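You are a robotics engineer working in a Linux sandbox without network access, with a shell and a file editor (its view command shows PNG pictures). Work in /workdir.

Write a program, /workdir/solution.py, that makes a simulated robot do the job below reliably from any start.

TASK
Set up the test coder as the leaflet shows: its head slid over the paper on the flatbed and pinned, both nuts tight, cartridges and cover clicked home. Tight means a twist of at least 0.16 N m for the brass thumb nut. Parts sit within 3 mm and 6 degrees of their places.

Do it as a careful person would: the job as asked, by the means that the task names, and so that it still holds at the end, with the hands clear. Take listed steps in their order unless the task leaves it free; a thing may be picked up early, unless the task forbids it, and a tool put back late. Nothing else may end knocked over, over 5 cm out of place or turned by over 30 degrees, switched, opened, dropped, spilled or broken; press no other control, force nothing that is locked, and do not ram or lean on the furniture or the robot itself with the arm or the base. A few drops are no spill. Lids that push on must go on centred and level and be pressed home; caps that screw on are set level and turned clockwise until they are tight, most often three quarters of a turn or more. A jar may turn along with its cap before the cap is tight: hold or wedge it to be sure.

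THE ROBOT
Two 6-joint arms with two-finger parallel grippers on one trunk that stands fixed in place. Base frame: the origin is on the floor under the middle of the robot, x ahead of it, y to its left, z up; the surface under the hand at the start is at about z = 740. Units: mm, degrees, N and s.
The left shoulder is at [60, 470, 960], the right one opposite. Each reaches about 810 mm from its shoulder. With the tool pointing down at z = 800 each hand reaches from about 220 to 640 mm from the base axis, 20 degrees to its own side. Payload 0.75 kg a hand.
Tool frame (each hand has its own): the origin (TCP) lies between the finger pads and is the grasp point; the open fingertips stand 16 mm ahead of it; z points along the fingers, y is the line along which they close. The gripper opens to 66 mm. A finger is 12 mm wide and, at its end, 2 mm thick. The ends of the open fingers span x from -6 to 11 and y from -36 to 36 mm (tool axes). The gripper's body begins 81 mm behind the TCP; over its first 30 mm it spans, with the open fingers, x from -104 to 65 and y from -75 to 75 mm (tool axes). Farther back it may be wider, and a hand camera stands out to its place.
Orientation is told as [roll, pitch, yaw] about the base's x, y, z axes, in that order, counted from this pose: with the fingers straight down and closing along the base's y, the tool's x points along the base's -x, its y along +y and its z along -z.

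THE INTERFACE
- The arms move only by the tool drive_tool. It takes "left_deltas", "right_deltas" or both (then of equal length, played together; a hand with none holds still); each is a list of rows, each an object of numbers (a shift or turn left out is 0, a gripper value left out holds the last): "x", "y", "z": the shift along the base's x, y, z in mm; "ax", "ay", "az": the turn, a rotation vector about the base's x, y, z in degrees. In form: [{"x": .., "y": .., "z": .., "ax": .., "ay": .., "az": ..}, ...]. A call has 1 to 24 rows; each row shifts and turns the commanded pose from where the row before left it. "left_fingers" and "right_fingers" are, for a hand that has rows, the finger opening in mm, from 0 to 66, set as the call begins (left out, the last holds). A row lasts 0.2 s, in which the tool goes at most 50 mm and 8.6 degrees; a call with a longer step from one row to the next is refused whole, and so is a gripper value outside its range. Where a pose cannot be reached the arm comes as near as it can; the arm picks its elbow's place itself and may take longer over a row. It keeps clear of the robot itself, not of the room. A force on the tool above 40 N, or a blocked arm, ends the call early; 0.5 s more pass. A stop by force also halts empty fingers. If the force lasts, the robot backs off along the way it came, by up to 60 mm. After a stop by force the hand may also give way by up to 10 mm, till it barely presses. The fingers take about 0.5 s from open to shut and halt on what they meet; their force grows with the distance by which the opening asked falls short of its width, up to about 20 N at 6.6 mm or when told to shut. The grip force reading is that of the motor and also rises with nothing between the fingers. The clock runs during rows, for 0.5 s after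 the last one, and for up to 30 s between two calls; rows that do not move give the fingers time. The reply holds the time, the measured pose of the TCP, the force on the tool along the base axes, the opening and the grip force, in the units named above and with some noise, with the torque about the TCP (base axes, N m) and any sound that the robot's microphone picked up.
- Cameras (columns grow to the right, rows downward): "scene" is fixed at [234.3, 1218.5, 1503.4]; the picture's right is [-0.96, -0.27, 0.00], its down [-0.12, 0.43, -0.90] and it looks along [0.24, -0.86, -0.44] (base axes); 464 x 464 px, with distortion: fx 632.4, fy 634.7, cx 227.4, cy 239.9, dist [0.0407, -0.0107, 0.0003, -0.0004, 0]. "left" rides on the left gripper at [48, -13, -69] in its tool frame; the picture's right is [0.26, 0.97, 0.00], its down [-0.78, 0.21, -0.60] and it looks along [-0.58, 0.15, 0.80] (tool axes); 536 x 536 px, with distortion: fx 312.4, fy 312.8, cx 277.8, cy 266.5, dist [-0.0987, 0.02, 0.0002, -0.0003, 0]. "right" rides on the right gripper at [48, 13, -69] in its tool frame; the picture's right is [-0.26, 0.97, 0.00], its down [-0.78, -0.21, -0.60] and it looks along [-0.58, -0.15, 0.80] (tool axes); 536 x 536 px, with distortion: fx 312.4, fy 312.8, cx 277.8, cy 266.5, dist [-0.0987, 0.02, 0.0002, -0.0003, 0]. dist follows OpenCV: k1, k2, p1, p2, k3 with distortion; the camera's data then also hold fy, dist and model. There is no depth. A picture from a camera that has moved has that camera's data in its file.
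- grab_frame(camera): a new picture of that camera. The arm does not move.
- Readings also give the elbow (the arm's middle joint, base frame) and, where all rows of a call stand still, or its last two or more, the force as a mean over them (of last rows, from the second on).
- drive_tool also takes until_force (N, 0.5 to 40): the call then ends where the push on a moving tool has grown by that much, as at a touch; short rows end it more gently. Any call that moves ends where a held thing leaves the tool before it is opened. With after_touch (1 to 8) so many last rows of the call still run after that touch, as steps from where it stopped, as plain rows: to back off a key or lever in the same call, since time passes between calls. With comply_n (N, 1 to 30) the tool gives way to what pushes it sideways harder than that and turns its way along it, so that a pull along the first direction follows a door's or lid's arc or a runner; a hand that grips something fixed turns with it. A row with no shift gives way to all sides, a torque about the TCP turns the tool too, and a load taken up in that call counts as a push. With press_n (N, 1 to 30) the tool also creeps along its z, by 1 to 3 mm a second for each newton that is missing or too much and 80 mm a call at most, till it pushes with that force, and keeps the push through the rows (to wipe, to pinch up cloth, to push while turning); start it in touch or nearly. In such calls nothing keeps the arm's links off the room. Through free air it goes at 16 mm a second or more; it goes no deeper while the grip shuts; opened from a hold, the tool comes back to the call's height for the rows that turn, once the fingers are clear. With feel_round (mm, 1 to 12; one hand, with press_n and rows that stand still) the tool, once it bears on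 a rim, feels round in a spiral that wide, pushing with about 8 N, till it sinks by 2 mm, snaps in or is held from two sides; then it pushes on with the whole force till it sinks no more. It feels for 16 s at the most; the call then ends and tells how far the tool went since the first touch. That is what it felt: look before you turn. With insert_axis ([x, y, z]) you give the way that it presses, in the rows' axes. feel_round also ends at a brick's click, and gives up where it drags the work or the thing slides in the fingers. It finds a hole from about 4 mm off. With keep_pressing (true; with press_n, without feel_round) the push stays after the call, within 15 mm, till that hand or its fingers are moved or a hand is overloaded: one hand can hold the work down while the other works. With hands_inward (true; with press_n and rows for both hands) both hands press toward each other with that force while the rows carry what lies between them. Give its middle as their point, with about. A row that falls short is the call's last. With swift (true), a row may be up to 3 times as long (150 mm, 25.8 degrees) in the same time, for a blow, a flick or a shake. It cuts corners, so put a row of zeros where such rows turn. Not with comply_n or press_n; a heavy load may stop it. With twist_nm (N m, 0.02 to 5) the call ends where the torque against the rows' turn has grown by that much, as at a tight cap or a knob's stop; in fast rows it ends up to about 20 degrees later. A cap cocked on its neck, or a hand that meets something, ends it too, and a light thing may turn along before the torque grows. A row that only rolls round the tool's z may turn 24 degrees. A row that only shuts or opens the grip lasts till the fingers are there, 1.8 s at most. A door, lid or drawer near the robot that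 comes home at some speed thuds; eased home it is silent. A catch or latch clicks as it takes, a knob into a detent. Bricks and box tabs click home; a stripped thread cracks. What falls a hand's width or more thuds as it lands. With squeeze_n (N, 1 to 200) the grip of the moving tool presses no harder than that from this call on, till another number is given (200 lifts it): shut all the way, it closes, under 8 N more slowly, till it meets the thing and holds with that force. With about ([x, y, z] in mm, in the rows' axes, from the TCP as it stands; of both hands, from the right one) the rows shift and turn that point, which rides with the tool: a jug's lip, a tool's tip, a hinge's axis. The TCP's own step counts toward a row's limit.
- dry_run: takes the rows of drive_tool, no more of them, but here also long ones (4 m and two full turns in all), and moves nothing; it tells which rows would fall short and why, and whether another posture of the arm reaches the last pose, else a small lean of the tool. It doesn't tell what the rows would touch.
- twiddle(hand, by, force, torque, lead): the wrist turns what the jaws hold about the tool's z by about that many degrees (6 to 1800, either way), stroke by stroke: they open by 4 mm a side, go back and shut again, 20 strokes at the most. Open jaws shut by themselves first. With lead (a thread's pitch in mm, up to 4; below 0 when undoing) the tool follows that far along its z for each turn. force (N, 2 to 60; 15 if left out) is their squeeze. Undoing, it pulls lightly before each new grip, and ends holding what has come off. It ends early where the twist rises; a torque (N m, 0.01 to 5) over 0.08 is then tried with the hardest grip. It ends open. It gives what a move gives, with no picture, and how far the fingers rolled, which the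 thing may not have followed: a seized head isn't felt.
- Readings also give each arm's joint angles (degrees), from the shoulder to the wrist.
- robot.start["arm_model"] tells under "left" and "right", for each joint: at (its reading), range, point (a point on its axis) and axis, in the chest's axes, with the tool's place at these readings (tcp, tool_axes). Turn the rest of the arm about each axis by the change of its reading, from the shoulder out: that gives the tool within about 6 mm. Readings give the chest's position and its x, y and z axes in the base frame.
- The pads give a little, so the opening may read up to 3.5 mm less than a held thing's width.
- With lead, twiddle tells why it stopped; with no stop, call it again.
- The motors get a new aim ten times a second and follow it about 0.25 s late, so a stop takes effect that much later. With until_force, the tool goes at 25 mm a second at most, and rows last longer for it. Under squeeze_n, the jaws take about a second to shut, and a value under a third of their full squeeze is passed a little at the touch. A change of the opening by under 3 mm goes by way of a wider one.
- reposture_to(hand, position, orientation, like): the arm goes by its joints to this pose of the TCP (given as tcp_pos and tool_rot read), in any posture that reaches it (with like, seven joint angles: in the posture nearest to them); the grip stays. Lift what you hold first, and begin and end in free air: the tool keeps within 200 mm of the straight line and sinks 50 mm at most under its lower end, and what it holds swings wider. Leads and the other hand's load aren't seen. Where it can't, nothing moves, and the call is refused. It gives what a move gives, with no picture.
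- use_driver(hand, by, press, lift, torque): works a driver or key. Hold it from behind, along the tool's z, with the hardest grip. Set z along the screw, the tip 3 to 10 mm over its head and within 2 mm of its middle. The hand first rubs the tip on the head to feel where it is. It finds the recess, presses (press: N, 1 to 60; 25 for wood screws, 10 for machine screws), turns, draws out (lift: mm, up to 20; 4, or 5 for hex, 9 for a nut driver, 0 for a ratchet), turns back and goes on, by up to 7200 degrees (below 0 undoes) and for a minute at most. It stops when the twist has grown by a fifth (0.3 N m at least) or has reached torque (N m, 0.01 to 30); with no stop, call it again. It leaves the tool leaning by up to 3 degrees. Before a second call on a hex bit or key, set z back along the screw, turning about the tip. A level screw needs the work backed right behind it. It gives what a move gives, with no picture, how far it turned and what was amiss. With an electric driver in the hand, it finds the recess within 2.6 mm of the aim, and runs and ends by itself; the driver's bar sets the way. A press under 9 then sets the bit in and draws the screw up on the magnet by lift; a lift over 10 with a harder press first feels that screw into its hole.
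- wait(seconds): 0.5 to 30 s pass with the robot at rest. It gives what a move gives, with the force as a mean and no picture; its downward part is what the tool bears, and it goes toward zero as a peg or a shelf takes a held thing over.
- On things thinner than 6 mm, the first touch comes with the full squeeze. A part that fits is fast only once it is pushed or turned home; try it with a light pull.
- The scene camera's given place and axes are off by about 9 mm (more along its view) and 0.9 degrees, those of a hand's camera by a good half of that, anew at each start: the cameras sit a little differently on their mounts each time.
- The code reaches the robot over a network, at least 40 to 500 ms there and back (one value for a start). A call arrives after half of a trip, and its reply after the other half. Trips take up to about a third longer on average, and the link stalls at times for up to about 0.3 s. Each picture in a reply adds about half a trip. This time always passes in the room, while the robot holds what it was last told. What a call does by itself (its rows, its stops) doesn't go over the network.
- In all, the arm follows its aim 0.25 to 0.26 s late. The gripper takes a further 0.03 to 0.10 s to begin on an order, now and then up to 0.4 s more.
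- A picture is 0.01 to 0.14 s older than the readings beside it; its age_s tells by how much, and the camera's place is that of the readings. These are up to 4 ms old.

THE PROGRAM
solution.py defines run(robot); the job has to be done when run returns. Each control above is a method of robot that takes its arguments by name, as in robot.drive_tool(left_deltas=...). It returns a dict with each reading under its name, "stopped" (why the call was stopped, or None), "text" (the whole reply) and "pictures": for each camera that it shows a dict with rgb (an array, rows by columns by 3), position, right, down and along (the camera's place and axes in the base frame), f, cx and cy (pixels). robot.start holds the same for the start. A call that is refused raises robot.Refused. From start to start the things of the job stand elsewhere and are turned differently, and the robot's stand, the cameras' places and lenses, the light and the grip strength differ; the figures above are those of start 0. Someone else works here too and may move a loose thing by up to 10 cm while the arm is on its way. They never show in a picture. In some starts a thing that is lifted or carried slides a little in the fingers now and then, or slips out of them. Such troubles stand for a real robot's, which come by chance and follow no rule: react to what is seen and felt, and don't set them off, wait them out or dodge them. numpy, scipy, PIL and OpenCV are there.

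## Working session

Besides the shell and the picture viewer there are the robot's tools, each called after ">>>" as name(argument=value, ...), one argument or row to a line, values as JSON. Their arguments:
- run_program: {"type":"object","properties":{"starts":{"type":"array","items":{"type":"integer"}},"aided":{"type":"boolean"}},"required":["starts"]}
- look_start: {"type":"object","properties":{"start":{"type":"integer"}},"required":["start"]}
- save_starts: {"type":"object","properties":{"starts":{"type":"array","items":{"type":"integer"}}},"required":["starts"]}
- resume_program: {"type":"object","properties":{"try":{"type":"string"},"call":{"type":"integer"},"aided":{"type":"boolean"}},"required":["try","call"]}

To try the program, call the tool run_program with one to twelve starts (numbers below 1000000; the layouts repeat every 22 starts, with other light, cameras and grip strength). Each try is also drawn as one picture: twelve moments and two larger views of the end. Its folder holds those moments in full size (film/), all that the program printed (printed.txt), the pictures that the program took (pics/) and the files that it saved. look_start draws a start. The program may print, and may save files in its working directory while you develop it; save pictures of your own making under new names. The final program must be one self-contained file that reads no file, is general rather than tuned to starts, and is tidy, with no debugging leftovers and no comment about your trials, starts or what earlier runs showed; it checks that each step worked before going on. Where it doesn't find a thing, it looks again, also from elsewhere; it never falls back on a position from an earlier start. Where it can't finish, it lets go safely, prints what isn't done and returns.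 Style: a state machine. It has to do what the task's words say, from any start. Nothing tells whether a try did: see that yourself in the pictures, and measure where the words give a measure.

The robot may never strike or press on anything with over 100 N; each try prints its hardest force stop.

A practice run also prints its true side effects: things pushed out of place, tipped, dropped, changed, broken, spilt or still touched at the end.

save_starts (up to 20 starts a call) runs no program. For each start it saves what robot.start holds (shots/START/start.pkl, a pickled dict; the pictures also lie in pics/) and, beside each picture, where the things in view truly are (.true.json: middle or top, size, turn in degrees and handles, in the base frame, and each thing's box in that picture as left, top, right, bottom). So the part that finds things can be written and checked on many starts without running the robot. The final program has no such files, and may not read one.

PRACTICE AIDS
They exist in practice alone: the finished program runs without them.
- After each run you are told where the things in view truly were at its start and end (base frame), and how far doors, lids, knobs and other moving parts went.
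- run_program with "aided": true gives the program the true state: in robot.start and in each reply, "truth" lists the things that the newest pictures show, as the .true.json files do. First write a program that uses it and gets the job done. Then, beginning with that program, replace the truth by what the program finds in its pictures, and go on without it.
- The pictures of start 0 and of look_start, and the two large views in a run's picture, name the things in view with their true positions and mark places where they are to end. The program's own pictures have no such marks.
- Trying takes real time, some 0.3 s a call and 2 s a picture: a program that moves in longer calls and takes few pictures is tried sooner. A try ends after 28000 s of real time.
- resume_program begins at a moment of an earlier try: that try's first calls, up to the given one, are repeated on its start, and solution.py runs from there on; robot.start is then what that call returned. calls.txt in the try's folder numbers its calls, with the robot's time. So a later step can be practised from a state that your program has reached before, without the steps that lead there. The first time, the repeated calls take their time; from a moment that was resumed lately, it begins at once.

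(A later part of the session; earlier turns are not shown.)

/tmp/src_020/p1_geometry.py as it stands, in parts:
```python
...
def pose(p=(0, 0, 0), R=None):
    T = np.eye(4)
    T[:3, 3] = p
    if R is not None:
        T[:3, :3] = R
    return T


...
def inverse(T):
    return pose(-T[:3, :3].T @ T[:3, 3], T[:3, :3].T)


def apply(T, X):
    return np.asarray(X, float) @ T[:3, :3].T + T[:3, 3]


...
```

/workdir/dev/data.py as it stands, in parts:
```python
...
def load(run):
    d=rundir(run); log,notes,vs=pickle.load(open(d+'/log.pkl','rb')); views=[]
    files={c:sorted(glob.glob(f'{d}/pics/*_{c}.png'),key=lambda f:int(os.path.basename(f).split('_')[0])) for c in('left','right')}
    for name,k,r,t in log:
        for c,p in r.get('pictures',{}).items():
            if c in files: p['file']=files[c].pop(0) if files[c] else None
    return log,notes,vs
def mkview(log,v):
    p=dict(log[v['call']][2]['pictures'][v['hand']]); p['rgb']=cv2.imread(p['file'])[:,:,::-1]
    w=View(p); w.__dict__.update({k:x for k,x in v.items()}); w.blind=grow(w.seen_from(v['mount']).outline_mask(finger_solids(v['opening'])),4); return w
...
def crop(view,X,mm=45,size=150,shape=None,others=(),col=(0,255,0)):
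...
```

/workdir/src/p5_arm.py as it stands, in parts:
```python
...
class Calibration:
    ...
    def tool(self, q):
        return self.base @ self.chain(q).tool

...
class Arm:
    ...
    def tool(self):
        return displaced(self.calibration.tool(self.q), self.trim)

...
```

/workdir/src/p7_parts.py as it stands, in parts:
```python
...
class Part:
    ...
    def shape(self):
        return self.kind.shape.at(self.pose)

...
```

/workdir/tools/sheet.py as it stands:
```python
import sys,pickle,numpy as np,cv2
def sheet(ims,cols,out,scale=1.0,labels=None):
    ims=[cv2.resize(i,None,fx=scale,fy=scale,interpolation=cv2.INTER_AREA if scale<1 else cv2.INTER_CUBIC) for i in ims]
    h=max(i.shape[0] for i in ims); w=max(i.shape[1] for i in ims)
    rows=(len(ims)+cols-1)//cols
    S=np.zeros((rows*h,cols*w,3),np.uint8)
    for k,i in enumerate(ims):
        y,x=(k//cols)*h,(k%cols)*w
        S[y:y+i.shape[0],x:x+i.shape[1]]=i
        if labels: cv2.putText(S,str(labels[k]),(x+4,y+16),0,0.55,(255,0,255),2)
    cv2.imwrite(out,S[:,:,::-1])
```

>>> run_program(
  starts=[46,47,48,50,51,57,59,60,61,62,45,52],
  aided=true,
)

```text
start 46: the program ran to its end; ended at 1120 s after 516 calls; force stops 0; side effects: none; picture: runs/025_start46/film.png
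truly, at the start (base frame, mm): paper guide middle [663.0, -130.0, 748.0], turned -7.0 degrees; paper guide middle [328.0, -293.0, 748.0], turned -160.0 degrees; hold-down roller middle [462.0, -250.0, 760.0], turned -90.0 degrees; lock pin middle [386.0, -333.0, 750.0], turned -156.0 degrees; photo eye middle [685.0, -287.0, 764.0], turned 55.0 degrees; brass thumb nut middle [339.0, -416.0, 748.0], turned 151.0 degrees; brass thumb nut middle [374.0, -223.0, 748.0], turned -162.0 degrees; print cartridge middle [289.0, 411.0, 770.0], turned -166.0 degrees; print cartridge middle [295.0, 352.0, 770.0], turned -61.0 degrees; print cartridge middle [621.0, -31.0, 770.0], turned 38.0 degrees; head cover middle [471.0, 315.0, 765.0], turned -141.0 degrees; coder head middle [474.0, 147.0, 807.0], slid to 0.0 (shut 0.0, open 215.0)
truly, at the end (base frame, mm): paper guide middle [361.0, -61.0, 770.0], turned -90.0 degrees; paper guide middle [360.0, 60.0, 770.0], turned 90.0 degrees; hold-down roller middle [303.0, 1.0, 773.0], turned 90.0 degrees; lock pin middle [514.0, 0.0, 858.0], turned -178.0 degrees; photo eye middle [434.0, 57.0, 806.0], turned -80.0 degrees; brass thumb nut middle [345.0, -61.0, 786.0], turned -35.0 degrees; brass thumb nut middle [345.0, 61.0, 786.0], turned 155.0 degrees; head cover middle [434.0, 0.0, 833.0], turned 90.0 degrees
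truly, parts that move: coder head slides from 0 (shut) to 215 (open) mm: 0 at the start, 0 to 145.5 on the way, 145 at the end
The coder is set up.
calls 517 pics 113 real 1791 cpu 210

start 47: the program ran to its end; ended at 1230 s after 552 calls; force stops 0; side effects: none; picture: runs/025_start47/film.png
truly, at the start (base frame, mm): paper guide middle [602.0, -327.0, 748.0], turned 93.0 degrees; paper guide middle [392.0, -374.0, 748.0], turned 104.0 degrees; hold-down roller middle [462.0, -450.0, 760.0], turned -90.0 degrees; lock pin middle [600.0, -93.0, 750.0], turned 141.0 degrees; photo eye middle [333.0, -417.0, 764.0], turned -99.0 degrees; brass thumb nut middle [396.0, -518.0, 748.0], turned -112.0 degrees; brass thumb nut middle [679.0, -498.0, 748.0], turned -164.0 degrees; print cartridge middle [550.0, 103.0, 770.0], turned 32.0 degrees; print cartridge middle [348.0, 102.0, 770.0], turned -26.0 degrees; print cartridge middle [672.0, -112.0, 770.0], turned 87.0 degrees; head cover middle [432.0, 259.0, 765.0], turned -137.0 degrees; coder head middle [474.0, -53.0, 807.0], slid to 0.0 (shut 0.0, open 215.0)
truly, at the end (base frame, mm): paper guide middle [362.0, -261.0, 770.0], turned -90.0 degrees; paper guide middle [361.0, -140.0, 770.0], turned 90.0 degrees; hold-down roller middle [303.0, -201.0, 773.0], turned 90.0 degrees; lock pin middle [514.0, -200.0, 858.0], turned 97.0 degrees; photo eye middle [435.0, -143.0, 806.0], turned -130.0 degrees; brass thumb nut middle [345.0, -139.0, 786.0], turned -136.0 degrees; brass thumb nut middle [345.0, -261.0, 786.0], turned -115.0 degrees; head cover middle [434.0, -200.0, 833.0], turned 89.0 degrees; coder head middle [474.0, -198.0, 807.0], slid to 144.9 (shut 0.0,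 open 215.0)
truly, parts that move: coder head slides from 0 (shut) to 215 (open) mm: 0 at the start, 0 to 145.6 on the way, 144.9 at the end
The coder is set up.
calls 553 pics 121 real 1833 cpu 176

start 48: the program ran to its end; ended at 713 s after 319 calls; force stops 0; side effects: none; picture: runs/025_start48/film.png
truly, at the start (base frame, mm): paper guide middle [325.0, -268.0, 748.0], turned 82.0 degrees; paper guide middle [409.0, -325.0, 748.0], turned 59.0 degrees; hold-down roller middle [512.0, -350.0, 760.0], turned -90.0 degrees; lock pin middle [642.0, -364.0, 750.0], turned -85.0 degrees; photo eye middle [695.0, -438.0, 764.0], turned 158.0 degrees; brass thumb nut middle [382.0, -532.0, 748.0], turned 44.0 degrees; brass thumb nut middle [391.0, -383.0, 748.0], turned 36.0 degrees; print cartridge middle [641.0, 19.0, 770.0], turned 82.0 degrees; print cartridge middle [378.0, 245.0, 770.0], turned 151.0 degrees; print cartridge middle [498.0, 328.0, 770.0], turned -130.0 degrees; head cover middle [542.0, 201.0, 765.0], turned -9.0 degrees; coder head middle [524.0, 47.0, 807.0], slid to 0.0 (shut 0.0, open 215.0)
truly, at the end (base frame, mm): paper guide middle [411.0, -39.0, 770.0], turned 90.0 degrees; paper guide middle [411.0, -161.0, 770.0], turned 90.0 degrees; hold-down roller middle [353.0, -99.0, 773.0], turned -90.0 degrees; lock pin middle [564.0, -101.0, 858.0], turned 89.0 degrees; photo eye middle [695.0, -438.0, 764.0], turned 158.0 degrees; brass thumb nut middle [395.0, -161.0, 786.0], turned -59.0 degrees; brass thumb nut middle [395.0, -39.0, 786.0], turned 168.0 degrees; print cartridge middle [641.0, 19.0, 770.0], turned 82.0 degrees; print cartridge middle [378.0, 245.0, 770.0], turned 151.0 degrees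; print cartridge middle [498.0, 328.0, 770.0], turned -130.0 degrees; head cover middle [542.0, 201.0, 765.0], turned -9.0 degrees
truly, parts that move: coder head slides from 0 (shut) to 215 (open) mm: 0 at the start, 0 to 145.1 on the way, 145 at the end
Giving up: the black cartridge cannot be taken where it seems to lie
Not done: black cartridge, blue cartridge, red cartridge, cover, photo eye
calls 320 pics 69 real 1228 cpu 169

start 50: the program ran to its end; ended at 1039 s after 484 calls; force stops 0; side effects: none; picture: runs/025_start50/film.png
truly, at the start (base frame, mm): paper guide middle [395.0, -314.0, 748.0], turned 157.0 degrees; paper guide middle [637.0, -191.0, 748.0], turned 45.0 degrees; hold-down roller middle [462.0, -350.0, 760.0], turned -90.0 degrees; lock pin middle [461.0, -505.0, 750.0], turned -26.0 degrees; photo eye middle [268.0, -222.0, 764.0], turned -47.0 degrees; brass thumb nut middle [377.0, -539.0, 748.0], turned -158.0 degrees; print cartridge middle [342.0, 245.0, 770.0], turned 126.0 degrees; print cartridge middle [366.0, 176.0, 770.0], turned 50.0 degrees; print cartridge middle [630.0, 25.0, 770.0], turned 36.0 degrees; head cover middle [508.0, 232.0, 765.0], turned 119.0 degrees; coder head middle [474.0, 47.0, 807.0], slid to 0.0 (shut 0.0, open 215.0)
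truly, at the end (base frame, mm): paper guide middle [362.0, -38.0, 770.0], turned -90.0 degrees; paper guide middle [361.0, -161.0, 770.0], turned -90.0 degrees; hold-down roller middle [303.0, -100.0, 773.0], turned -90.0 degrees; brass thumb nut middle [345.0, -161.0, 786.0], turned -154.0 degrees; head cover middle [434.0, -100.0, 833.0], turned 90.0 degrees
truly, parts that move: coder head slides from 0 (shut) to 215 (open) mm: 0 at the start, 0 to 145.6 on the way, 144.9 at the end
The coder is set up.
calls 485 pics 105 real 1599 cpu 163

start 51: the program ran to its end; ended at 1870 s after 846 calls; force stops 0; side effects: none; picture: runs/025_start51/film.png
truly, at the start (base frame, mm): paper guide middle [351.0, -349.0, 748.0], turned -162.0 degrees; paper guide middle [626.0, -230.0, 748.0], turned -37.0 degrees; hold-down roller middle [462.0, -300.0, 760.0], turned -90.0 degrees; lock pin middle [598.0, 33.0, 750.0], turned -124.0 degrees; photo eye middle [331.0, -447.0, 764.0], turned 20.0 degrees; brass thumb nut middle [359.0, -226.0, 748.0], turned -127.0 degrees; brass thumb nut middle [309.0, -258.0, 748.0], turned -177.0 degrees; print cartridge middle [504.0, 229.0, 770.0], turned 174.0 degrees; print cartridge middle [437.0, 243.0, 770.0], turned 76.0 degrees; print cartridge middle [385.0, 346.0, 770.0], turned -110.0 degrees; head cover middle [539.0, 311.0, 765.0], turned 1.0 degrees; coder head middle [474.0, 97.0, 807.0], slid to 0.0 (shut 0.0, open 215.0)
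truly, at the end (base frame, mm): paper guide middle [361.0, 11.0, 770.0], turned -91.0 degrees; paper guide middle [361.0, -112.0, 770.0], turned 90.0 degrees; hold-down roller middle [462.0, -300.0, 760.0], turned -90.0 degrees; lock pin middle [598.0, 33.0, 750.0], turned -124.0 degrees; photo eye middle [331.0, -447.0, 764.0], turned 20.0 degrees; brass thumb nut middle [345.0, 11.0, 786.0], turned 54.0 degrees; brass thumb nut middle [330.0, -221.0, 748.0], turned 66.0 degrees; print cartridge middle [504.0, 229.0, 770.0], turned 174.0 degrees; print cartridge middle [437.0, 243.0, 770.0], turned 76.0 degrees; print cartridge middle [385.0, 346.0, 770.0], turned -110.0 degrees; head cover middle [539.0, 311.0, 765.0], turned 1.0 degrees
truly, parts that move: coder head slides from 0 (shut) to 215 (open) mm: 0 at the start, 0 to 0 on the way, 0 at the end
Giving up: the right thumb nut does not go in
Not done: right thumb nut, roller, lock pin, black cartridge, blue cartridge, red cartridge, cover, photo eye, head over the paper
calls 847 pics 143 real 2752 cpu 190

start 57: the program ran to its end; ended at 1282 s after 512 calls; force stops 0; side effects: none; picture: runs/025_start57/film.png
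truly, at the start (base frame, mm): paper guide middle [399.0, -467.0, 748.0], turned 9.0 degrees; paper guide middle [548.0, -594.0, 748.0], turned -80.0 degrees; hold-down roller middle [512.0, -400.0, 760.0], turned -90.0 degrees; lock pin middle [514.0, -296.0, 750.0], turned 96.0 degrees; photo eye middle [347.0, -323.0, 764.0], turned 179.0 degrees; brass thumb nut middle [375.0, -405.0, 748.0], turned -75.0 degrees; brass thumb nut middle [636.0, -363.0, 748.0], turned 72.0 degrees; print cartridge middle [474.0, 107.0, 770.0], turned -131.0 degrees; print cartridge middle [312.0, 77.0, 770.0], turned 174.0 degrees; print cartridge middle [352.0, 309.0, 770.0], turned 7.0 degrees; head cover middle [599.0, 190.0, 765.0], turned 70.0 degrees; coder head middle [524.0, -3.0, 807.0], slid to 0.0 (shut 0.0, open 215.0)
truly, at the end (base frame, mm): paper guide middle [411.0, -89.0, 770.0], turned 90.0 degrees; paper guide middle [411.0, -211.0, 770.0], turned 90.0 degrees; hold-down roller middle [354.0, -149.0, 773.0], turned 90.0 degrees; lock pin middle [564.0, -150.0, 858.0], turned 96.0 degrees; brass thumb nut middle [395.0, -89.0, 786.0], turned 92.0 degrees; brass thumb nut middle [395.0, -211.0, 786.0], turned 1.0 degrees; head cover middle [484.0, -150.0, 833.0], turned 90.0 degrees
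truly, parts that move: coder head slides from 0 (shut) to 215 (open) mm: 0 at the start, 0 to 145.9 on the way, 144.8 at the end
The coder is set up.
calls 513 pics 110 real 1837 cpu 199

start 59: the program ran to its end; ended at 1190 s after 509 calls; force stops 0; side effects: none; picture: runs/025_start59/film.png
truly, at the start (base frame, mm): paper guide middle [365.0, -205.0, 748.0], turned 95.0 degrees; hold-down roller middle [462.0, -250.0, 760.0], turned -90.0 degrees; lock pin middle [602.0, -350.0, 750.0], turned -40.0 degrees; photo eye middle [352.0, -277.0, 764.0], turned 160.0 degrees; brass thumb nut middle [641.0, -289.0, 748.0], turned -13.0 degrees; print cartridge middle [285.0, 437.0, 770.0], turned -40.0 degrees; print cartridge middle [421.0, 470.0, 770.0], turned 83.0 degrees; head cover middle [399.0, 390.0, 765.0], turned -142.0 degrees; coder head middle [474.0, 147.0, 807.0], slid to 0.0 (shut 0.0, open 215.0); leaflet middle [665.0, 392.0, 873.0], turned -85.0 degrees
truly, at the end (base frame, mm): paper guide middle [361.0, 62.0, 770.0], turned -90.0 degrees; paper guide middle [361.0, -61.0, 770.0], turned -90.0 degrees; hold-down roller middle [302.0, 0.0, 773.0], turned -90.0 degrees; photo eye middle [434.0, 57.0, 806.0], turned 173.0 degrees; brass thumb nut middle [345.0, 61.0, 786.0], turned -6.0 degrees; brass thumb nut middle [345.0, -61.0, 786.0], turned 24.0 degrees; head cover middle [434.0, 0.0, 833.0], turned 89.0 degrees; leaflet middle [665.0, 392.0, 873.0], turned -85.0 degrees
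truly, parts that move: coder head slides from 0 (shut) to 215 (open) mm: 0 at the start, 0 to 146.4 on the way, 144.9 at the end
The coder is set up.
calls 510 pics 113 real 1710 cpu 152

start 60: the program ran to its end; ended at 1236 s after 589 calls; force stops 1, the hardest at 40 N; side effects: none; picture: runs/025_start60/film.png
truly, at the start (base frame, mm): paper guide middle [248.0, 212.0, 748.0], turned -2.0 degrees; paper guide middle [648.0, 80.0, 748.0], turned 24.0 degrees; hold-down roller middle [462.0, -50.0, 760.0], turned -90.0 degrees; lock pin middle [372.0, -144.0, 750.0], turned 133.0 degrees; photo eye middle [288.0, -92.0, 764.0], turned 80.0 degrees; brass thumb nut middle [350.0, -54.0, 748.0], turned 154.0 degrees; brass thumb nut middle [536.0, -215.0, 748.0], turned 109.0 degrees; print cartridge middle [437.0, 643.0, 770.0], turned -12.0 degrees; print cartridge middle [281.0, 442.0, 770.0], turned 130.0 degrees; print cartridge middle [373.0, 561.0, 770.0], turned -60.0 degrees; head cover middle [654.0, 223.0, 765.0], turned -95.0 degrees; coder head middle [474.0, 347.0, 807.0], slid to 0.0 (shut 0.0, open 215.0)
truly, at the end (base frame, mm): paper guide middle [361.0, 262.0, 770.0], turned -91.0 degrees; paper guide middle [361.0, 139.0, 770.0], turned -89.0 degrees; hold-down roller middle [303.0, 200.0, 773.0], turned 90.0 degrees; lock pin middle [514.0, 200.0, 858.0], turned 59.0 degrees; photo eye middle [434.0, 257.0, 806.0], turned 19.0 degrees; brass thumb nut middle [345.0, 261.0, 786.0], turned -43.0 degrees; brass thumb nut middle [345.0, 139.0, 786.0], turned -22.0 degrees; head cover middle [434.0, 200.0, 833.0], turned 90.0 degrees; coder head middle [474.0, 202.0, 807.0], slid to 144.9 (shut 0.0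, open 215.0)
truly, parts that move: coder head slides from 0 (shut) to 215 (open) mm: 0 at the start, 0 to 145.4 on the way, 144.9 at the end
The coder is set up.
calls 590 pics 122 real 1922 cpu 195

start 61: the program ran to its end; ended at 1082 s after 501 calls; force stops 0; side effects: none; picture: runs/025_start61/film.png
truly, at the start (base frame, mm): paper guide middle [270.0, -344.0, 748.0], turned -13.0 degrees; paper guide middle [449.0, -397.0, 748.0], turned -134.0 degrees; hold-down roller middle [462.0, -250.0, 760.0], turned -90.0 degrees; lock pin middle [407.0, -156.0, 750.0], turned -19.0 degrees; photo eye middle [580.0, -232.0, 764.0], turned -27.0 degrees; brass thumb nut middle [310.0, -276.0, 748.0], turned 35.0 degrees; brass thumb nut middle [283.0, -198.0, 748.0], turned -27.0 degrees; print cartridge middle [576.0, 96.0, 770.0], turned -170.0 degrees; print cartridge middle [388.0, 372.0, 770.0], turned 107.0 degrees; print cartridge middle [456.0, 405.0, 770.0], turned 10.0 degrees; head cover middle [306.0, 385.0, 765.0], turned 125.0 degrees; coder head middle [474.0, 147.0, 807.0], slid to 0.0 (shut 0.0, open 215.0)
truly, at the end (base frame, mm): paper guide middle [361.0, 61.0, 770.0], turned 91.0 degrees; paper guide middle [361.0, -60.0, 770.0], turned 90.0 degrees; hold-down roller middle [304.0, 1.0, 773.0], turned 90.0 degrees; lock pin middle [514.0, 0.0, 858.0], turned -148.0 degrees; photo eye middle [434.0, 57.0, 806.0], turned -147.0 degrees; brass thumb nut middle [345.0, 61.0, 786.0], turned 177.0 degrees; brass thumb nut middle [345.0, -61.0, 786.0], turned 109.0 degrees; head cover middle [434.0, 0.0, 833.0], turned 90.0 degrees
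truly, parts that move: coder head slides from 0 (shut) to 215 (open) mm: 0 at the start, 0 to 146.4 on the way, 145.2 at the end
The coder is set up.
calls 502 pics 108 real 1694 cpu 217

start 62: the program ran to its end; ended at 1130 s after 535 calls; force stops 0; side effects: none; picture: runs/025_start62/film.png
truly, at the start (base frame, mm): paper guide middle [396.0, -293.0, 748.0], turned 86.0 degrees; paper guide middle [412.0, -177.0, 748.0], turned -107.0 degrees; hold-down roller middle [512.0, -150.0, 760.0], turned -90.0 degrees; photo eye middle [477.0, -293.0, 764.0], turned -30.0 degrees; brass thumb nut middle [304.0, 119.0, 748.0], turned 156.0 degrees; brass thumb nut middle [363.0, -80.0, 748.0], turned 126.0 degrees; print cartridge middle [518.0, 409.0, 770.0], turned 167.0 degrees; print cartridge middle [413.0, 556.0, 770.0], turned -179.0 degrees; print cartridge middle [638.0, 360.0, 770.0], turned -170.0 degrees; head cover middle [423.0, 469.0, 765.0], turned -88.0 degrees; coder head middle [524.0, 247.0, 807.0], slid to 0.0 (shut 0.0, open 215.0)
truly, at the end (base frame, mm): paper guide middle [410.0, 38.0, 770.0], turned -90.0 degrees; paper guide middle [411.0, 161.0, 770.0], turned 90.0 degrees; hold-down roller middle [352.0, 99.0, 773.0], turned -90.0 degrees; lock pin middle [565.0, 100.0, 858.0], turned 12.0 degrees; photo eye middle [484.0, 157.0, 806.0], turned -135.0 degrees; brass thumb nut middle [395.0, 161.0, 786.0], turned -130.0 degrees; brass thumb nut middle [395.0, 39.0, 786.0], turned -136.0 degrees; head cover middle [484.0, 100.0, 833.0], turned 90.0 degrees
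truly, parts that move: coder head slides from 0 (shut) to 215 (open) mm: 0 at the start, 0 to 148.5 on the way, 144.9 at the end
The coder is set up.
calls 536 pics 115 real 1740 cpu 208

start 45: the program ran to its end; ended at 1046 s after 496 calls; force stops 0; side effects: none; picture: runs/025_start45/film.png
truly, at the start (base frame, mm): paper guide middle [333.0, -373.0, 748.0], turned 64.0 degrees; paper guide middle [378.0, -305.0, 748.0], turned 75.0 degrees; hold-down roller middle [512.0, -300.0, 760.0], turned -90.0 degrees; lock pin middle [643.0, -318.0, 750.0], turned -8.0 degrees; photo eye middle [368.0, -254.0, 764.0], turned 136.0 degrees; brass thumb nut middle [721.0, -194.0, 748.0], turned 35.0 degrees; brass thumb nut middle [490.0, -427.0, 748.0], turned -162.0 degrees; print cartridge middle [509.0, 314.0, 770.0], turned 129.0 degrees; print cartridge middle [398.0, 329.0, 770.0], turned 41.0 degrees; print cartridge middle [498.0, 235.0, 770.0], turned -18.0 degrees; head cover middle [473.0, 468.0, 765.0], turned -32.0 degrees; coder head middle [524.0, 97.0, 807.0], slid to 0.0 (shut 0.0, open 215.0)
truly, at the end (base frame, mm): paper guide middle [410.0, 10.0, 770.0], turned -90.0 degrees; paper guide middle [412.0, -110.0, 770.0], turned -90.0 degrees; hold-down roller middle [353.0, -50.0, 773.0], turned 90.0 degrees; lock pin middle [564.0, -51.0, 858.0], turned 165.0 degrees; photo eye middle [484.0, 7.0, 806.0], turned -15.0 degrees; brass thumb nut middle [395.0, -111.0, 786.0], turned -136.0 degrees; brass thumb nut middle [395.0, 11.0, 786.0], turned 129.0 degrees; head cover middle [484.0, -50.0, 833.0], turned 90.0 degrees
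truly, parts that move: coder head slides from 0 (shut) to 215 (open) mm: 0 at the start, 0 to 145.6 on the way, 145.3 at the end
The coder is set up.
calls 497 pics 106 real 1603 cpu 155

start 52: the program ran to its end; ended at 1071 s after 498 calls; force stops 0; side effects: none; picture: runs/025_start52/film.png
truly, at the start (base frame, mm): paper guide middle [609.0, -273.0, 748.0], turned 163.0 degrees; paper guide middle [366.0, -184.0, 748.0], turned -73.0 degrees; hold-down roller middle [462.0, -250.0, 760.0], turned -90.0 degrees; lock pin middle [283.0, -170.0, 750.0], turned 99.0 degrees; photo eye middle [426.0, -391.0, 764.0], turned 43.0 degrees; brass thumb nut middle [374.0, -351.0, 748.0], turned 168.0 degrees; brass thumb nut middle [668.0, -217.0, 748.0], turned -154.0 degrees; print cartridge middle [414.0, 286.0, 770.0], turned -71.0 degrees; print cartridge middle [487.0, 323.0, 770.0], turned 26.0 degrees; print cartridge middle [317.0, 456.0, 770.0], turned 86.0 degrees; head cover middle [431.0, 479.0, 765.0], turned 91.0 degrees; coder head middle [474.0, 147.0, 807.0], slid to 0.0 (shut 0.0, open 215.0)
truly, at the end (base frame, mm): paper guide middle [362.0, 62.0, 770.0], turned 90.0 degrees; paper guide middle [361.0, -61.0, 770.0], turned -90.0 degrees; hold-down roller middle [303.0, 0.0, 773.0], turned 90.0 degrees; lock pin middle [515.0, 0.0, 858.0], turned 178.0 degrees; photo eye middle [434.0, 57.0, 806.0], turned 41.0 degrees; brass thumb nut middle [345.0, 61.0, 786.0], turned -57.0 degrees; brass thumb nut middle [345.0, -61.0, 786.0], turned -30.0 degrees; head cover middle [434.0, 0.0, 833.0], turned 90.0 degrees
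truly, parts that move: coder head slides from 0 (shut) to 215 (open) mm: 0 at the start, 0 to 145.8 on the way, 145.1 at the end
The coder is set up.
calls 499 pics 107 real 1573 cpu 148
```

```bash
cd /workdir; grep -vE "orient|tumbled|STATE|regrip|STROKE" runs/025_start51/say.txt | awk -F'[][]' '$2>=170 && $2<=420' | cut -c1-150 | head -70; for d in runs/025_*; do echo "== $d" $(grep -E "TROUBLE|limit at|left the tool" $d/say.txt | cut -c1-75 | head -6 | tr '\n' ' '); done
```

```text
[176]     REPLY ['stopped in row 8 (right hand): the torque grew by the amount asked; the commanded pose is now the measured one']
[179]   NIP [ 0. 17. 33. 34.] [ 0.1 -0.  -0. ]
[181] FETCH thumb nut right cost 0.8 0.5 direct width 26 lean 0 [ -77.3 -260.4    8.6] 
[183]    sees thumb nut 0.70 0.71 108 [-1.  -0.3 -0.1  0.   0.   1.3]
[186]   pick miss3 [-1.  -0.  -0.6]  [2.  1.4 2.9]
[187]   shut 24.4 of 26
[188]    held  0.70 77 [-2.   0.   2.8 -0.  -0.  -0. ] foot [-1.1  0.   3.4]
[190] FIT thumb nut cost 0.2 lean 0 q [54.1 33.5 92.4 -4.7 51.8 52.4]
[198]   NUT on [-0.  -2.1  4.2] [-1.4 -1.9  0.6]
[199]   NUT turned [-1.8 -2.4  3.7] [-3.  -2.6  0.2]
[200]   NUT pulled [-2.4 -2.3  8.2] [ 1.   0.6 -6. ]
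[207]   NUT on [-0.4  0.1  4. ] [0.9 0.5 0.8]
[208]   NUT turned [-1.7 -1.7  3.7] [-2.9 -3.5  0.4]
[209]   NUT pulled [-1.8 -0.9  8. ] [-0.1  0.  -5. ]
[216]   NUT on [ 0.5 -0.7  5.8] [-2.4 -3.5  0. ]
[217]   NUT turned [-1.4  0.5  4.3] [1.2 3.3 0.4]
[218]   NUT pulled [-1.2  1.4 10. ] [ 0.4 -0.6 -5.5]
[222]    held MOVED 0.69 81 [-2.8 -0.   6.3 -0.  -0.   0. ] foot [-0.8 -0.   3.5]
[225]   NUT on [0.  1.  4.4] [ 2.6  2.5 -0.4]
[226]   NUT turned [-1.8 -1.9  3.2] [-0.6 -1.3  1. ]
[227]   NUT pulled [-2.  -1.4  7.8] [-0.3  0.4 -5.7]
[234]   NUT on [-1.1 -1.6  4.1] [-1.9 -3.3  0.8]
[235]   NUT turned [-0.5 -1.8  3.6] [-0.2 -0.3  1.4]
[236]   NUT pulled [ 0.1 -1.7  8.7] [ 0.3 -0.3 -4.6]
[243]   NUT on [-1.2 -1.5  3.8] [0.6 1.  0.4]
[244]   NUT turned [-0.8 -2.7  3.2] [-0.4  0.9  0.5]
[245]   NUT pulled [-0.6 -3.5  8. ] [ 1.8  0.3 -5.9]
[252]   NUT on [-0.1 -0.7  4.3] [2.1 2.4 0.7]
[253]   NUT turned [-2.  -2.1  3.2] [-1.4 -1.6  0.6]
[254]   NUT pulled [-2.7 -1.5  7.6] [ 0.5 -0.6 -5. ]
[255] TROUBLE the right thumb nut does not go in
[256] REST cost 0.8 [ -69.1 -168.     0.     0.     0.    45. ] lean 0
[261]   set down [1.2 0.6 0.3]
[263] FETCH thumb nut right cost 0.7 0.4 direct width 26 lean 0 [ -67.8 -167.3    8.7] 
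[265]    sees thumb nut 0.75 0.77 108 [ 0.5 -1.  -0.1  0.   0.   1.8]
[268]   pick miss3 [-0.7  0.1  0.4]  [1.  1.3 2.9]
[269]   shut 24.0 of 26
[270]    held  0.49 75 [ 0.1 -0.   0.6  0.   0.   0. ] foot [ 0.2 -0.   0.2]
[272] FIT thumb nut cost 0.3 lean 0 q [  54.4   33.5   93.    -4.7   51.2 -127.3]
[280]   NUT on [-0.3  0.4  6.1] [ 0.2 -0.8  5.8]
[281]   NUT turned [-3.9  1.9  6.2] [-1.3 -0.2  5.1]
[282]   NUT pulled [-3.8  1.4 11. ] [-0.2 -0.2 -4.7]
[289]   NUT on [-0.3 -0.9  6.1] [-1.2 -1.6  4.2]
[290]   NUT turned [-4.   1.4  6.1] [-1.  -1.4  3.1]
[291]   NUT pulled [-3.5  1.3 11.4] [ 0.5  1.3 -5. ]
[295]    held  0.61 80 [-1.7 -0.   7.5  0.  -0.   0. ] foot [-1.8 -0.   6.9]
[298]   NUT on [-0.1 -0.8  4.2] [-1.2 -2.4 -0.2]
[299]   NUT turned [-0.6 -0.9  3.7] [1.5 1.5 1.1]
[300]   NUT pulled [-0.4 -0.2  9.3] [ 0.8 -0.6 -4.6]
[307]   NUT on [-1.6 -0.1  4.8] [-1.4 -3.   0.8]
[308]   NUT turned [-2.4 -1.3  3.7] [-0.4 -2.   0.5]
[309]   NUT pulled [-1.6  0.3 10.5] [ 2.5  4.  -5.3]
[316]   NUT on [ 0.1 -0.7  4.8] [-0.1  0.4 -0.2]
[317]   NUT turned [-3.2 -2.1  4.3] [-1.5 -1.6  2. ]
[318]   NUT pulled [-3.5 -1.7  9.6] [-0.6  0.3 -5.2]
[325]   NUT on [ 0.6 -1.2  4.9] [-0.2  0.3 -0.7]
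[326]   NUT turned [-1.6 -1.7  4.7] [-2.1 -1.6  0.9]
[327]   NUT pulled [-0.6 -0.9 10.7] [ 2.   2.3 -5.3]
[334]   NUT on [-1.1 -0.1  3.7] [0.3 0.7 1. ]
[335]   NUT turned [-1.9  0.5  4.3] [0.8 0.9 2. ]
[336]   NUT pulled [-1.8  0.1  8.7] [-0.3  0.2 -4.8]
[337] TROUBLE the right thumb nut does not go in
[338] REST cost 0.8 [ -69.1 -168.     0.     0.     0.   -75. ] lean 0
[342]   set down [ 0.3 -0.7 -1.1]
[344] FETCH thumb nut right cost 0.7 0.4 direct width 26 lean 0 [ -68.8 -168.7    8.7] 
[346]    sees thumb nut 0.54 0.59 104 [-0.7 -0.  -0.   0.  -0.   0.4]
[349]   pick miss3 [ 0.1 -0.6 -0.3]  [1.2 1.  1.8]
[350]   shut 24.6 of 26
[351]    held  0.47 78 [ 0.9  0.2  0.2 -0.   0.   0. ] foot [0.4 0.2 0.5]
[353] FIT thumb nut cost 0.4 lean 0 q [  54.5   33.4   93.1   -4.7   51.1 -127.2]
== runs/025_start45
== runs/025_start46 [441] TROUBLE the cover is not where it was
== runs/025_start47
== runs/025_start48 [307] TROUBLE the black cartridge cannot be taken where it seems to lie [316] TROUBLE the black cartridge cannot be taken where it seems to lie
== runs/025_start50
== runs/025_start51 [87] REPLY ['stopped in row 7 (right hand): the held thing left the too [87] TROUBLE the thumb nut is not where it was [255] TROUBLE the right thumb nut does not go in [337] TROUBLE the right thumb nut does not go in [419] TROUBLE the right thumb nut does not go in [501] TROUBLE the right thumb nut does not go in
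== runs/025_start52
== runs/025_start57
== runs/025_start59 [57] TROUBLE the paper guide is not where it was
== runs/025_start60 [156] TROUBLE the left thumb nut does not go in [359] REPLY ['stopped in row 6 (left hand): the force on the tool passe [415] TROUBLE the lock pin is not where it was
== runs/025_start61 [59] TROUBLE the paper guide is not where it was
== runs/025_start62 [77] TROUBLE the paper guide is not where it was
```

```bash
cd /workdir; grep -vE "orient|tumbled|STATE|regrip|STROKE" runs/025_start51/say.txt | awk -F'[][]' '$2>=68 && $2<=125' | cut -c1-150 | head -30; echo; grep -vE "orient|tumbled|STATE|regrip|STROKE" runs/025_start60/say.txt | awk -F'[][]' '$2>=80 && $2<=185' | cut -c1-150 | head -50; cat tools/t_held.py; grep -h "NUT on" runs/02[345]_*/say.txt | wc -l
```

```text
[72]   TRY paper guide None miss [1.2 0.8 3.5] slid [-0.3 -0.6 -4.1] 0.8
[73]     pushed [-0.7 -0.  -8.2] 1.3
[75]   PRESS 4 [-0.1  0.1 -0.8] 6.8 False
[79]   SEATED 0.86 126 excess -0.4
[79] FETCH thumb nut right cost 0.7 0.4 direct width 26 lean 0 [ -90.4 -208.5    8.8] 
[81]    sees thumb nut 0.80 0.83 107 [-0.1  0.2  0.1  0.  -0.  -1. ]
[84]   pick miss3 [0.5 1.3 0.6]  [-3.4 -3.2  2.7]
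[85]   shut 24.7 of 26
[86]    held  0.83 79 [ 1.4  0.   0.4  0.  -0.  -0. ] foot [ 0.2  0.  -0.3]
[87]     REPLY ['stopped in row 7 (right hand): the held thing left the tool; the commanded pose is now the measured one']
[87] TROUBLE the thumb nut is not where it was
[93] found [('thumb nut', array([ -77.3, -260.4,    8.6]), np.float64(0.9999999131026684))]
[93] FETCH thumb nut right cost 0.7 0.4 direct width 26 lean 0 [ -40.2 -176.     8.6] 
[95]    sees thumb nut 0.78 0.80 108 [-0.1 -0.   0.1 -0.  -0.  -1. ]
[98]   pick miss3 [ 0.5  0.6 -0. ]  [-4.7 -3.9  3. ]
[99]   shut 24.4 of 26
[100]    held  0.75 77 [ 0.9  0.  -0.2 -0.  -0.   0. ] foot [ 0.2  0.  -0.2]
[102] FIT thumb nut cost 0.3 lean 0 q [61.4 53.4 54.7 -4.8 69.7 59.8]
[110]   NUT on [0.6 0.9 5.5] [1.2 0.5 3. ]
[111]   NUT turned [-0.2  1.4  5. ] [2.1 5.2 5.8]
[112]   NUT pulled [-0.2  1.1  5. ] [  1.6   3.3 -15.5]

[81]    sees thumb nut 0.70 0.72 107 [-0.5 -0.7  0.1  0.   0.  -0.4]
[84]   pick miss3 [ 1.4 -3.2  2.6]  [  9.1 -15.3  -3.7]
[85]   pick miss4 [-0.2  1.5  0.1] [-4.7  6.9  1.4]
[86]   shut 24.6 of 26
[87]    held  0.67 81 [ 1.5  0.  -0.1  0.  -0.   0. ] foot [ 0.   0.  -0.2]
[89] FIT thumb nut cost 0.3 lean 0 q [  33.2   16.8  122.6    9.8   38.  -144.1]
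[99]   NUT on [-0.2 -0.1  5.8] [ 1.4 -0.3  0.6]
[100]   NUT turned [7.3 7.3 5.7] [3.7 1.5 2. ]
[101]   NUT pulled [ 9.3  6.4 14. ] [-0.3 -1.3 -4.9]
[108]   NUT on [-0.3  0.7  6.1] [-2.6  1.8  0.2]
[109]   NUT turned [6.5 8.1 5.8] [2.7 1.3 2.7]
[110]   NUT pulled [ 7.8  7.5 13.8] [ 0.5  0.4 -5.7]
[117]   NUT on [-0.4  0.3  5.9] [ 1.  -0.1  1.1]
[118]   NUT turned [5.6 7.7 6.4] [-0.5  2.7  3. ]
[119]   NUT pulled [ 7.4  7.6 14.2] [ 1.  -0.2 -5.8]
[126]   NUT on [0.1 0.4 5.9] [-2.2  0.5  1.1]
[127]   NUT turned [6.9 7.8 4.9] [ 5.5 -0.8  1.4]
[128]   NUT pulled [ 8.5  6.9 12.7] [ 0.8 -1.1 -5.6]
[135]   NUT on [-0.7  1.1  5.7] [0.8 0.5 2.1]
[136]   NUT turned [6.2 6.9 5.9] [3.1 0.1 1. ]
[137]   NUT pulled [ 8.1  6.2 13.6] [ 0.5 -0.3 -6.1]
[144]   NUT on [-0.5  0.7  5.5] [ 0.1 -1.   0.8]
[145]   NUT turned [5.1 7.4 6. ] [2.8 1.6 3.3]
[146]   NUT pulled [ 6.6  6.4 14.2] [ 0.4  0.5 -5.8]
[153]   NUT on [-0.5  1.4  5.6] [-1.   1.2  1.2]
[154]   NUT turned [5.6 6.9 6.1] [1.8 2.6 3.1]
[155]   NUT pulled [ 7.3  6.6 13.9] [ 0.8 -0.1 -5.9]
[156] TROUBLE the left thumb nut does not go in
[157] REST cost 1.0 [-96.8  90.4  22.9   0.    0.   75. ] lean 0
[163]   set down [-1.9  1.8 -1.5]
[165] FETCH thumb nut left cost 0.6 0.3 direct width 26 lean 0 [-98.7  92.1  31.5] 
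[167]    sees thumb nut 0.81 0.83 109 [-0.6 -0.6  0.1 -0.   0.  -0.2]
[170]   pick miss3 [ 0.5 -0.8 -0. ]  [ 1.3 -0.1  3.4]
[171]   shut 24.3 of 26
[172]    held  0.80 77 [ 0.2 -0.1 -0.2  0.  -0.  -0. ] foot [-0.7 -0.1 -0.2]
[174] FIT thumb nut cost 0.3 lean 0 q [  33.2   16.8  122.5    9.8   38.1 -144. ]
[182]   NUT on [ 0.4 -0.3  6.2] [-1.   0.5  3.5]
[183]   NUT turned [ 0.5 -0.   5.5] [-2.6 -0.4  7.3]
[184]   NUT pulled [-0.4  0.2  7.7] [  0.6  -2.1 -23.5]
import sys; sys.path.insert(0,'/workdir/dev')
from data import *
log,notes,vs=load(sys.argv[1]); calls=[int(a) for a in sys.argv[2:]]; ims=[]
K={k.name:k for k in STOCK}
for v in vs:
    if v['call'] in calls:
        w=mkview(log,v); tool=w.pose@inverse(v['mount'])
        if v['held']:
            k=K[v['held'][0]]; T=tool@v['held_fit']; X=apply(T,k.middle); sh=k.shape.at(T)
        else: X=apply(tool,(0,0,40)); sh=None
        im=crop(w,X,48,330,sh); cv2.putText(im,str(v['call']),(3,14),0,.5,(255,255,0)); ims.append(im)
        tr=[t for t in log[v['call']][2].get('truth') or [] if np.linalg.norm(np.array(t['centre'][2])-740-X[2])<12]
        print(v['call'],X,[(t['name'],t['centre'],t.get('yaw')) for t in tr])
sheet(ims,4,'/workdir/view/a.png')
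119
```

```bash
cd /workdir/tools; cat > /tmp/h.py <<'E'
import sys; sys.path.insert(0,'/workdir/dev')
from data import *
ims=[]
for run,a,b,n in (('025_start60',86,106,4),('025_start51',187,225,4),('025_start51',269,300,4)):
    log,notes,vs=load(run); K={k.name:k for k in STOCK}
    sel=[v for v in vs if a<=v['call']<=b and v['held']]
    for v in [sel[0],sel[1],sel[3],sel[-1]]:
        w=mkview(log,v); tool=w.pose@inverse(v['mount'])
        k=K[v['held'][0]]; T=tool@v['held_fit']; X=apply(T,k.middle); sh=k.shape.at(T)
        im=crop(w,X,36,330,sh); cv2.putText(im,run[-2:]+' '+str(v['call']),(3,14),0,.5,(255,255,0)); ims.append(im)
        tr=[t for t in log[v['call']][2].get('truth') or [] if 'nut' in t['name']]
        print(run,v['call'],X,[(t['centre']) for t in tr])
sheet(ims,4,'/workdir/view/a.png')
E
python3 /tmp/h.py
```

```text
025_start60 87 [ -50.1 -254.2    8.6] [[350.0, -54.0, 748.0], [536.0, -215.0, 748.0]]
025_start60 89 [ -49.7 -254.8   54.5] [[351.0, -54.0, 794.0], [536.0, -215.0, 748.0]]
025_start60 96 [-54.4  63.2  65.7] [[345.0, 262.0, 806.0], [536.0, -215.0, 748.0]]
025_start60 105 [-55.7  61.6  64.7] [[344.0, 261.0, 805.0], [536.0, -215.0, 748.0]]
025_start51 188 [ -77.4 -259.8    4.7] [[345.0, 11.0, 786.0], [323.0, -309.0, 749.0]]
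025_start51 190 [ -76.7 -258.9   50.3] [[345.0, 11.0, 786.0], [323.0, -308.0, 794.0]]
025_start51 195 [-53.7 -61.8  63.1] [[345.0, 11.0, 786.0], [345.0, -112.0, 807.0]]
025_start51 222 [-54.6 -60.8  63.3] [[345.0, 11.0, 786.0], [345.0, -111.0, 808.0]]
025_start51 270 [ -67.  -169.6    7.6] [[345.0, 11.0, 786.0], [333.0, -217.0, 749.0]]
025_start51 272 [ -67.6 -169.5   52.6] [[345.0, 11.0, 786.0], [333.0, -217.0, 793.0]]
025_start51 277 [-55.6 -61.9  65.7] [[345.0, 11.0, 786.0], [342.0, -113.0, 806.0]]
025_start51 295 [-57.1 -62.4  58.4] [[345.0, 11.0, 786.0], [342.0, -113.0, 803.0]]
```

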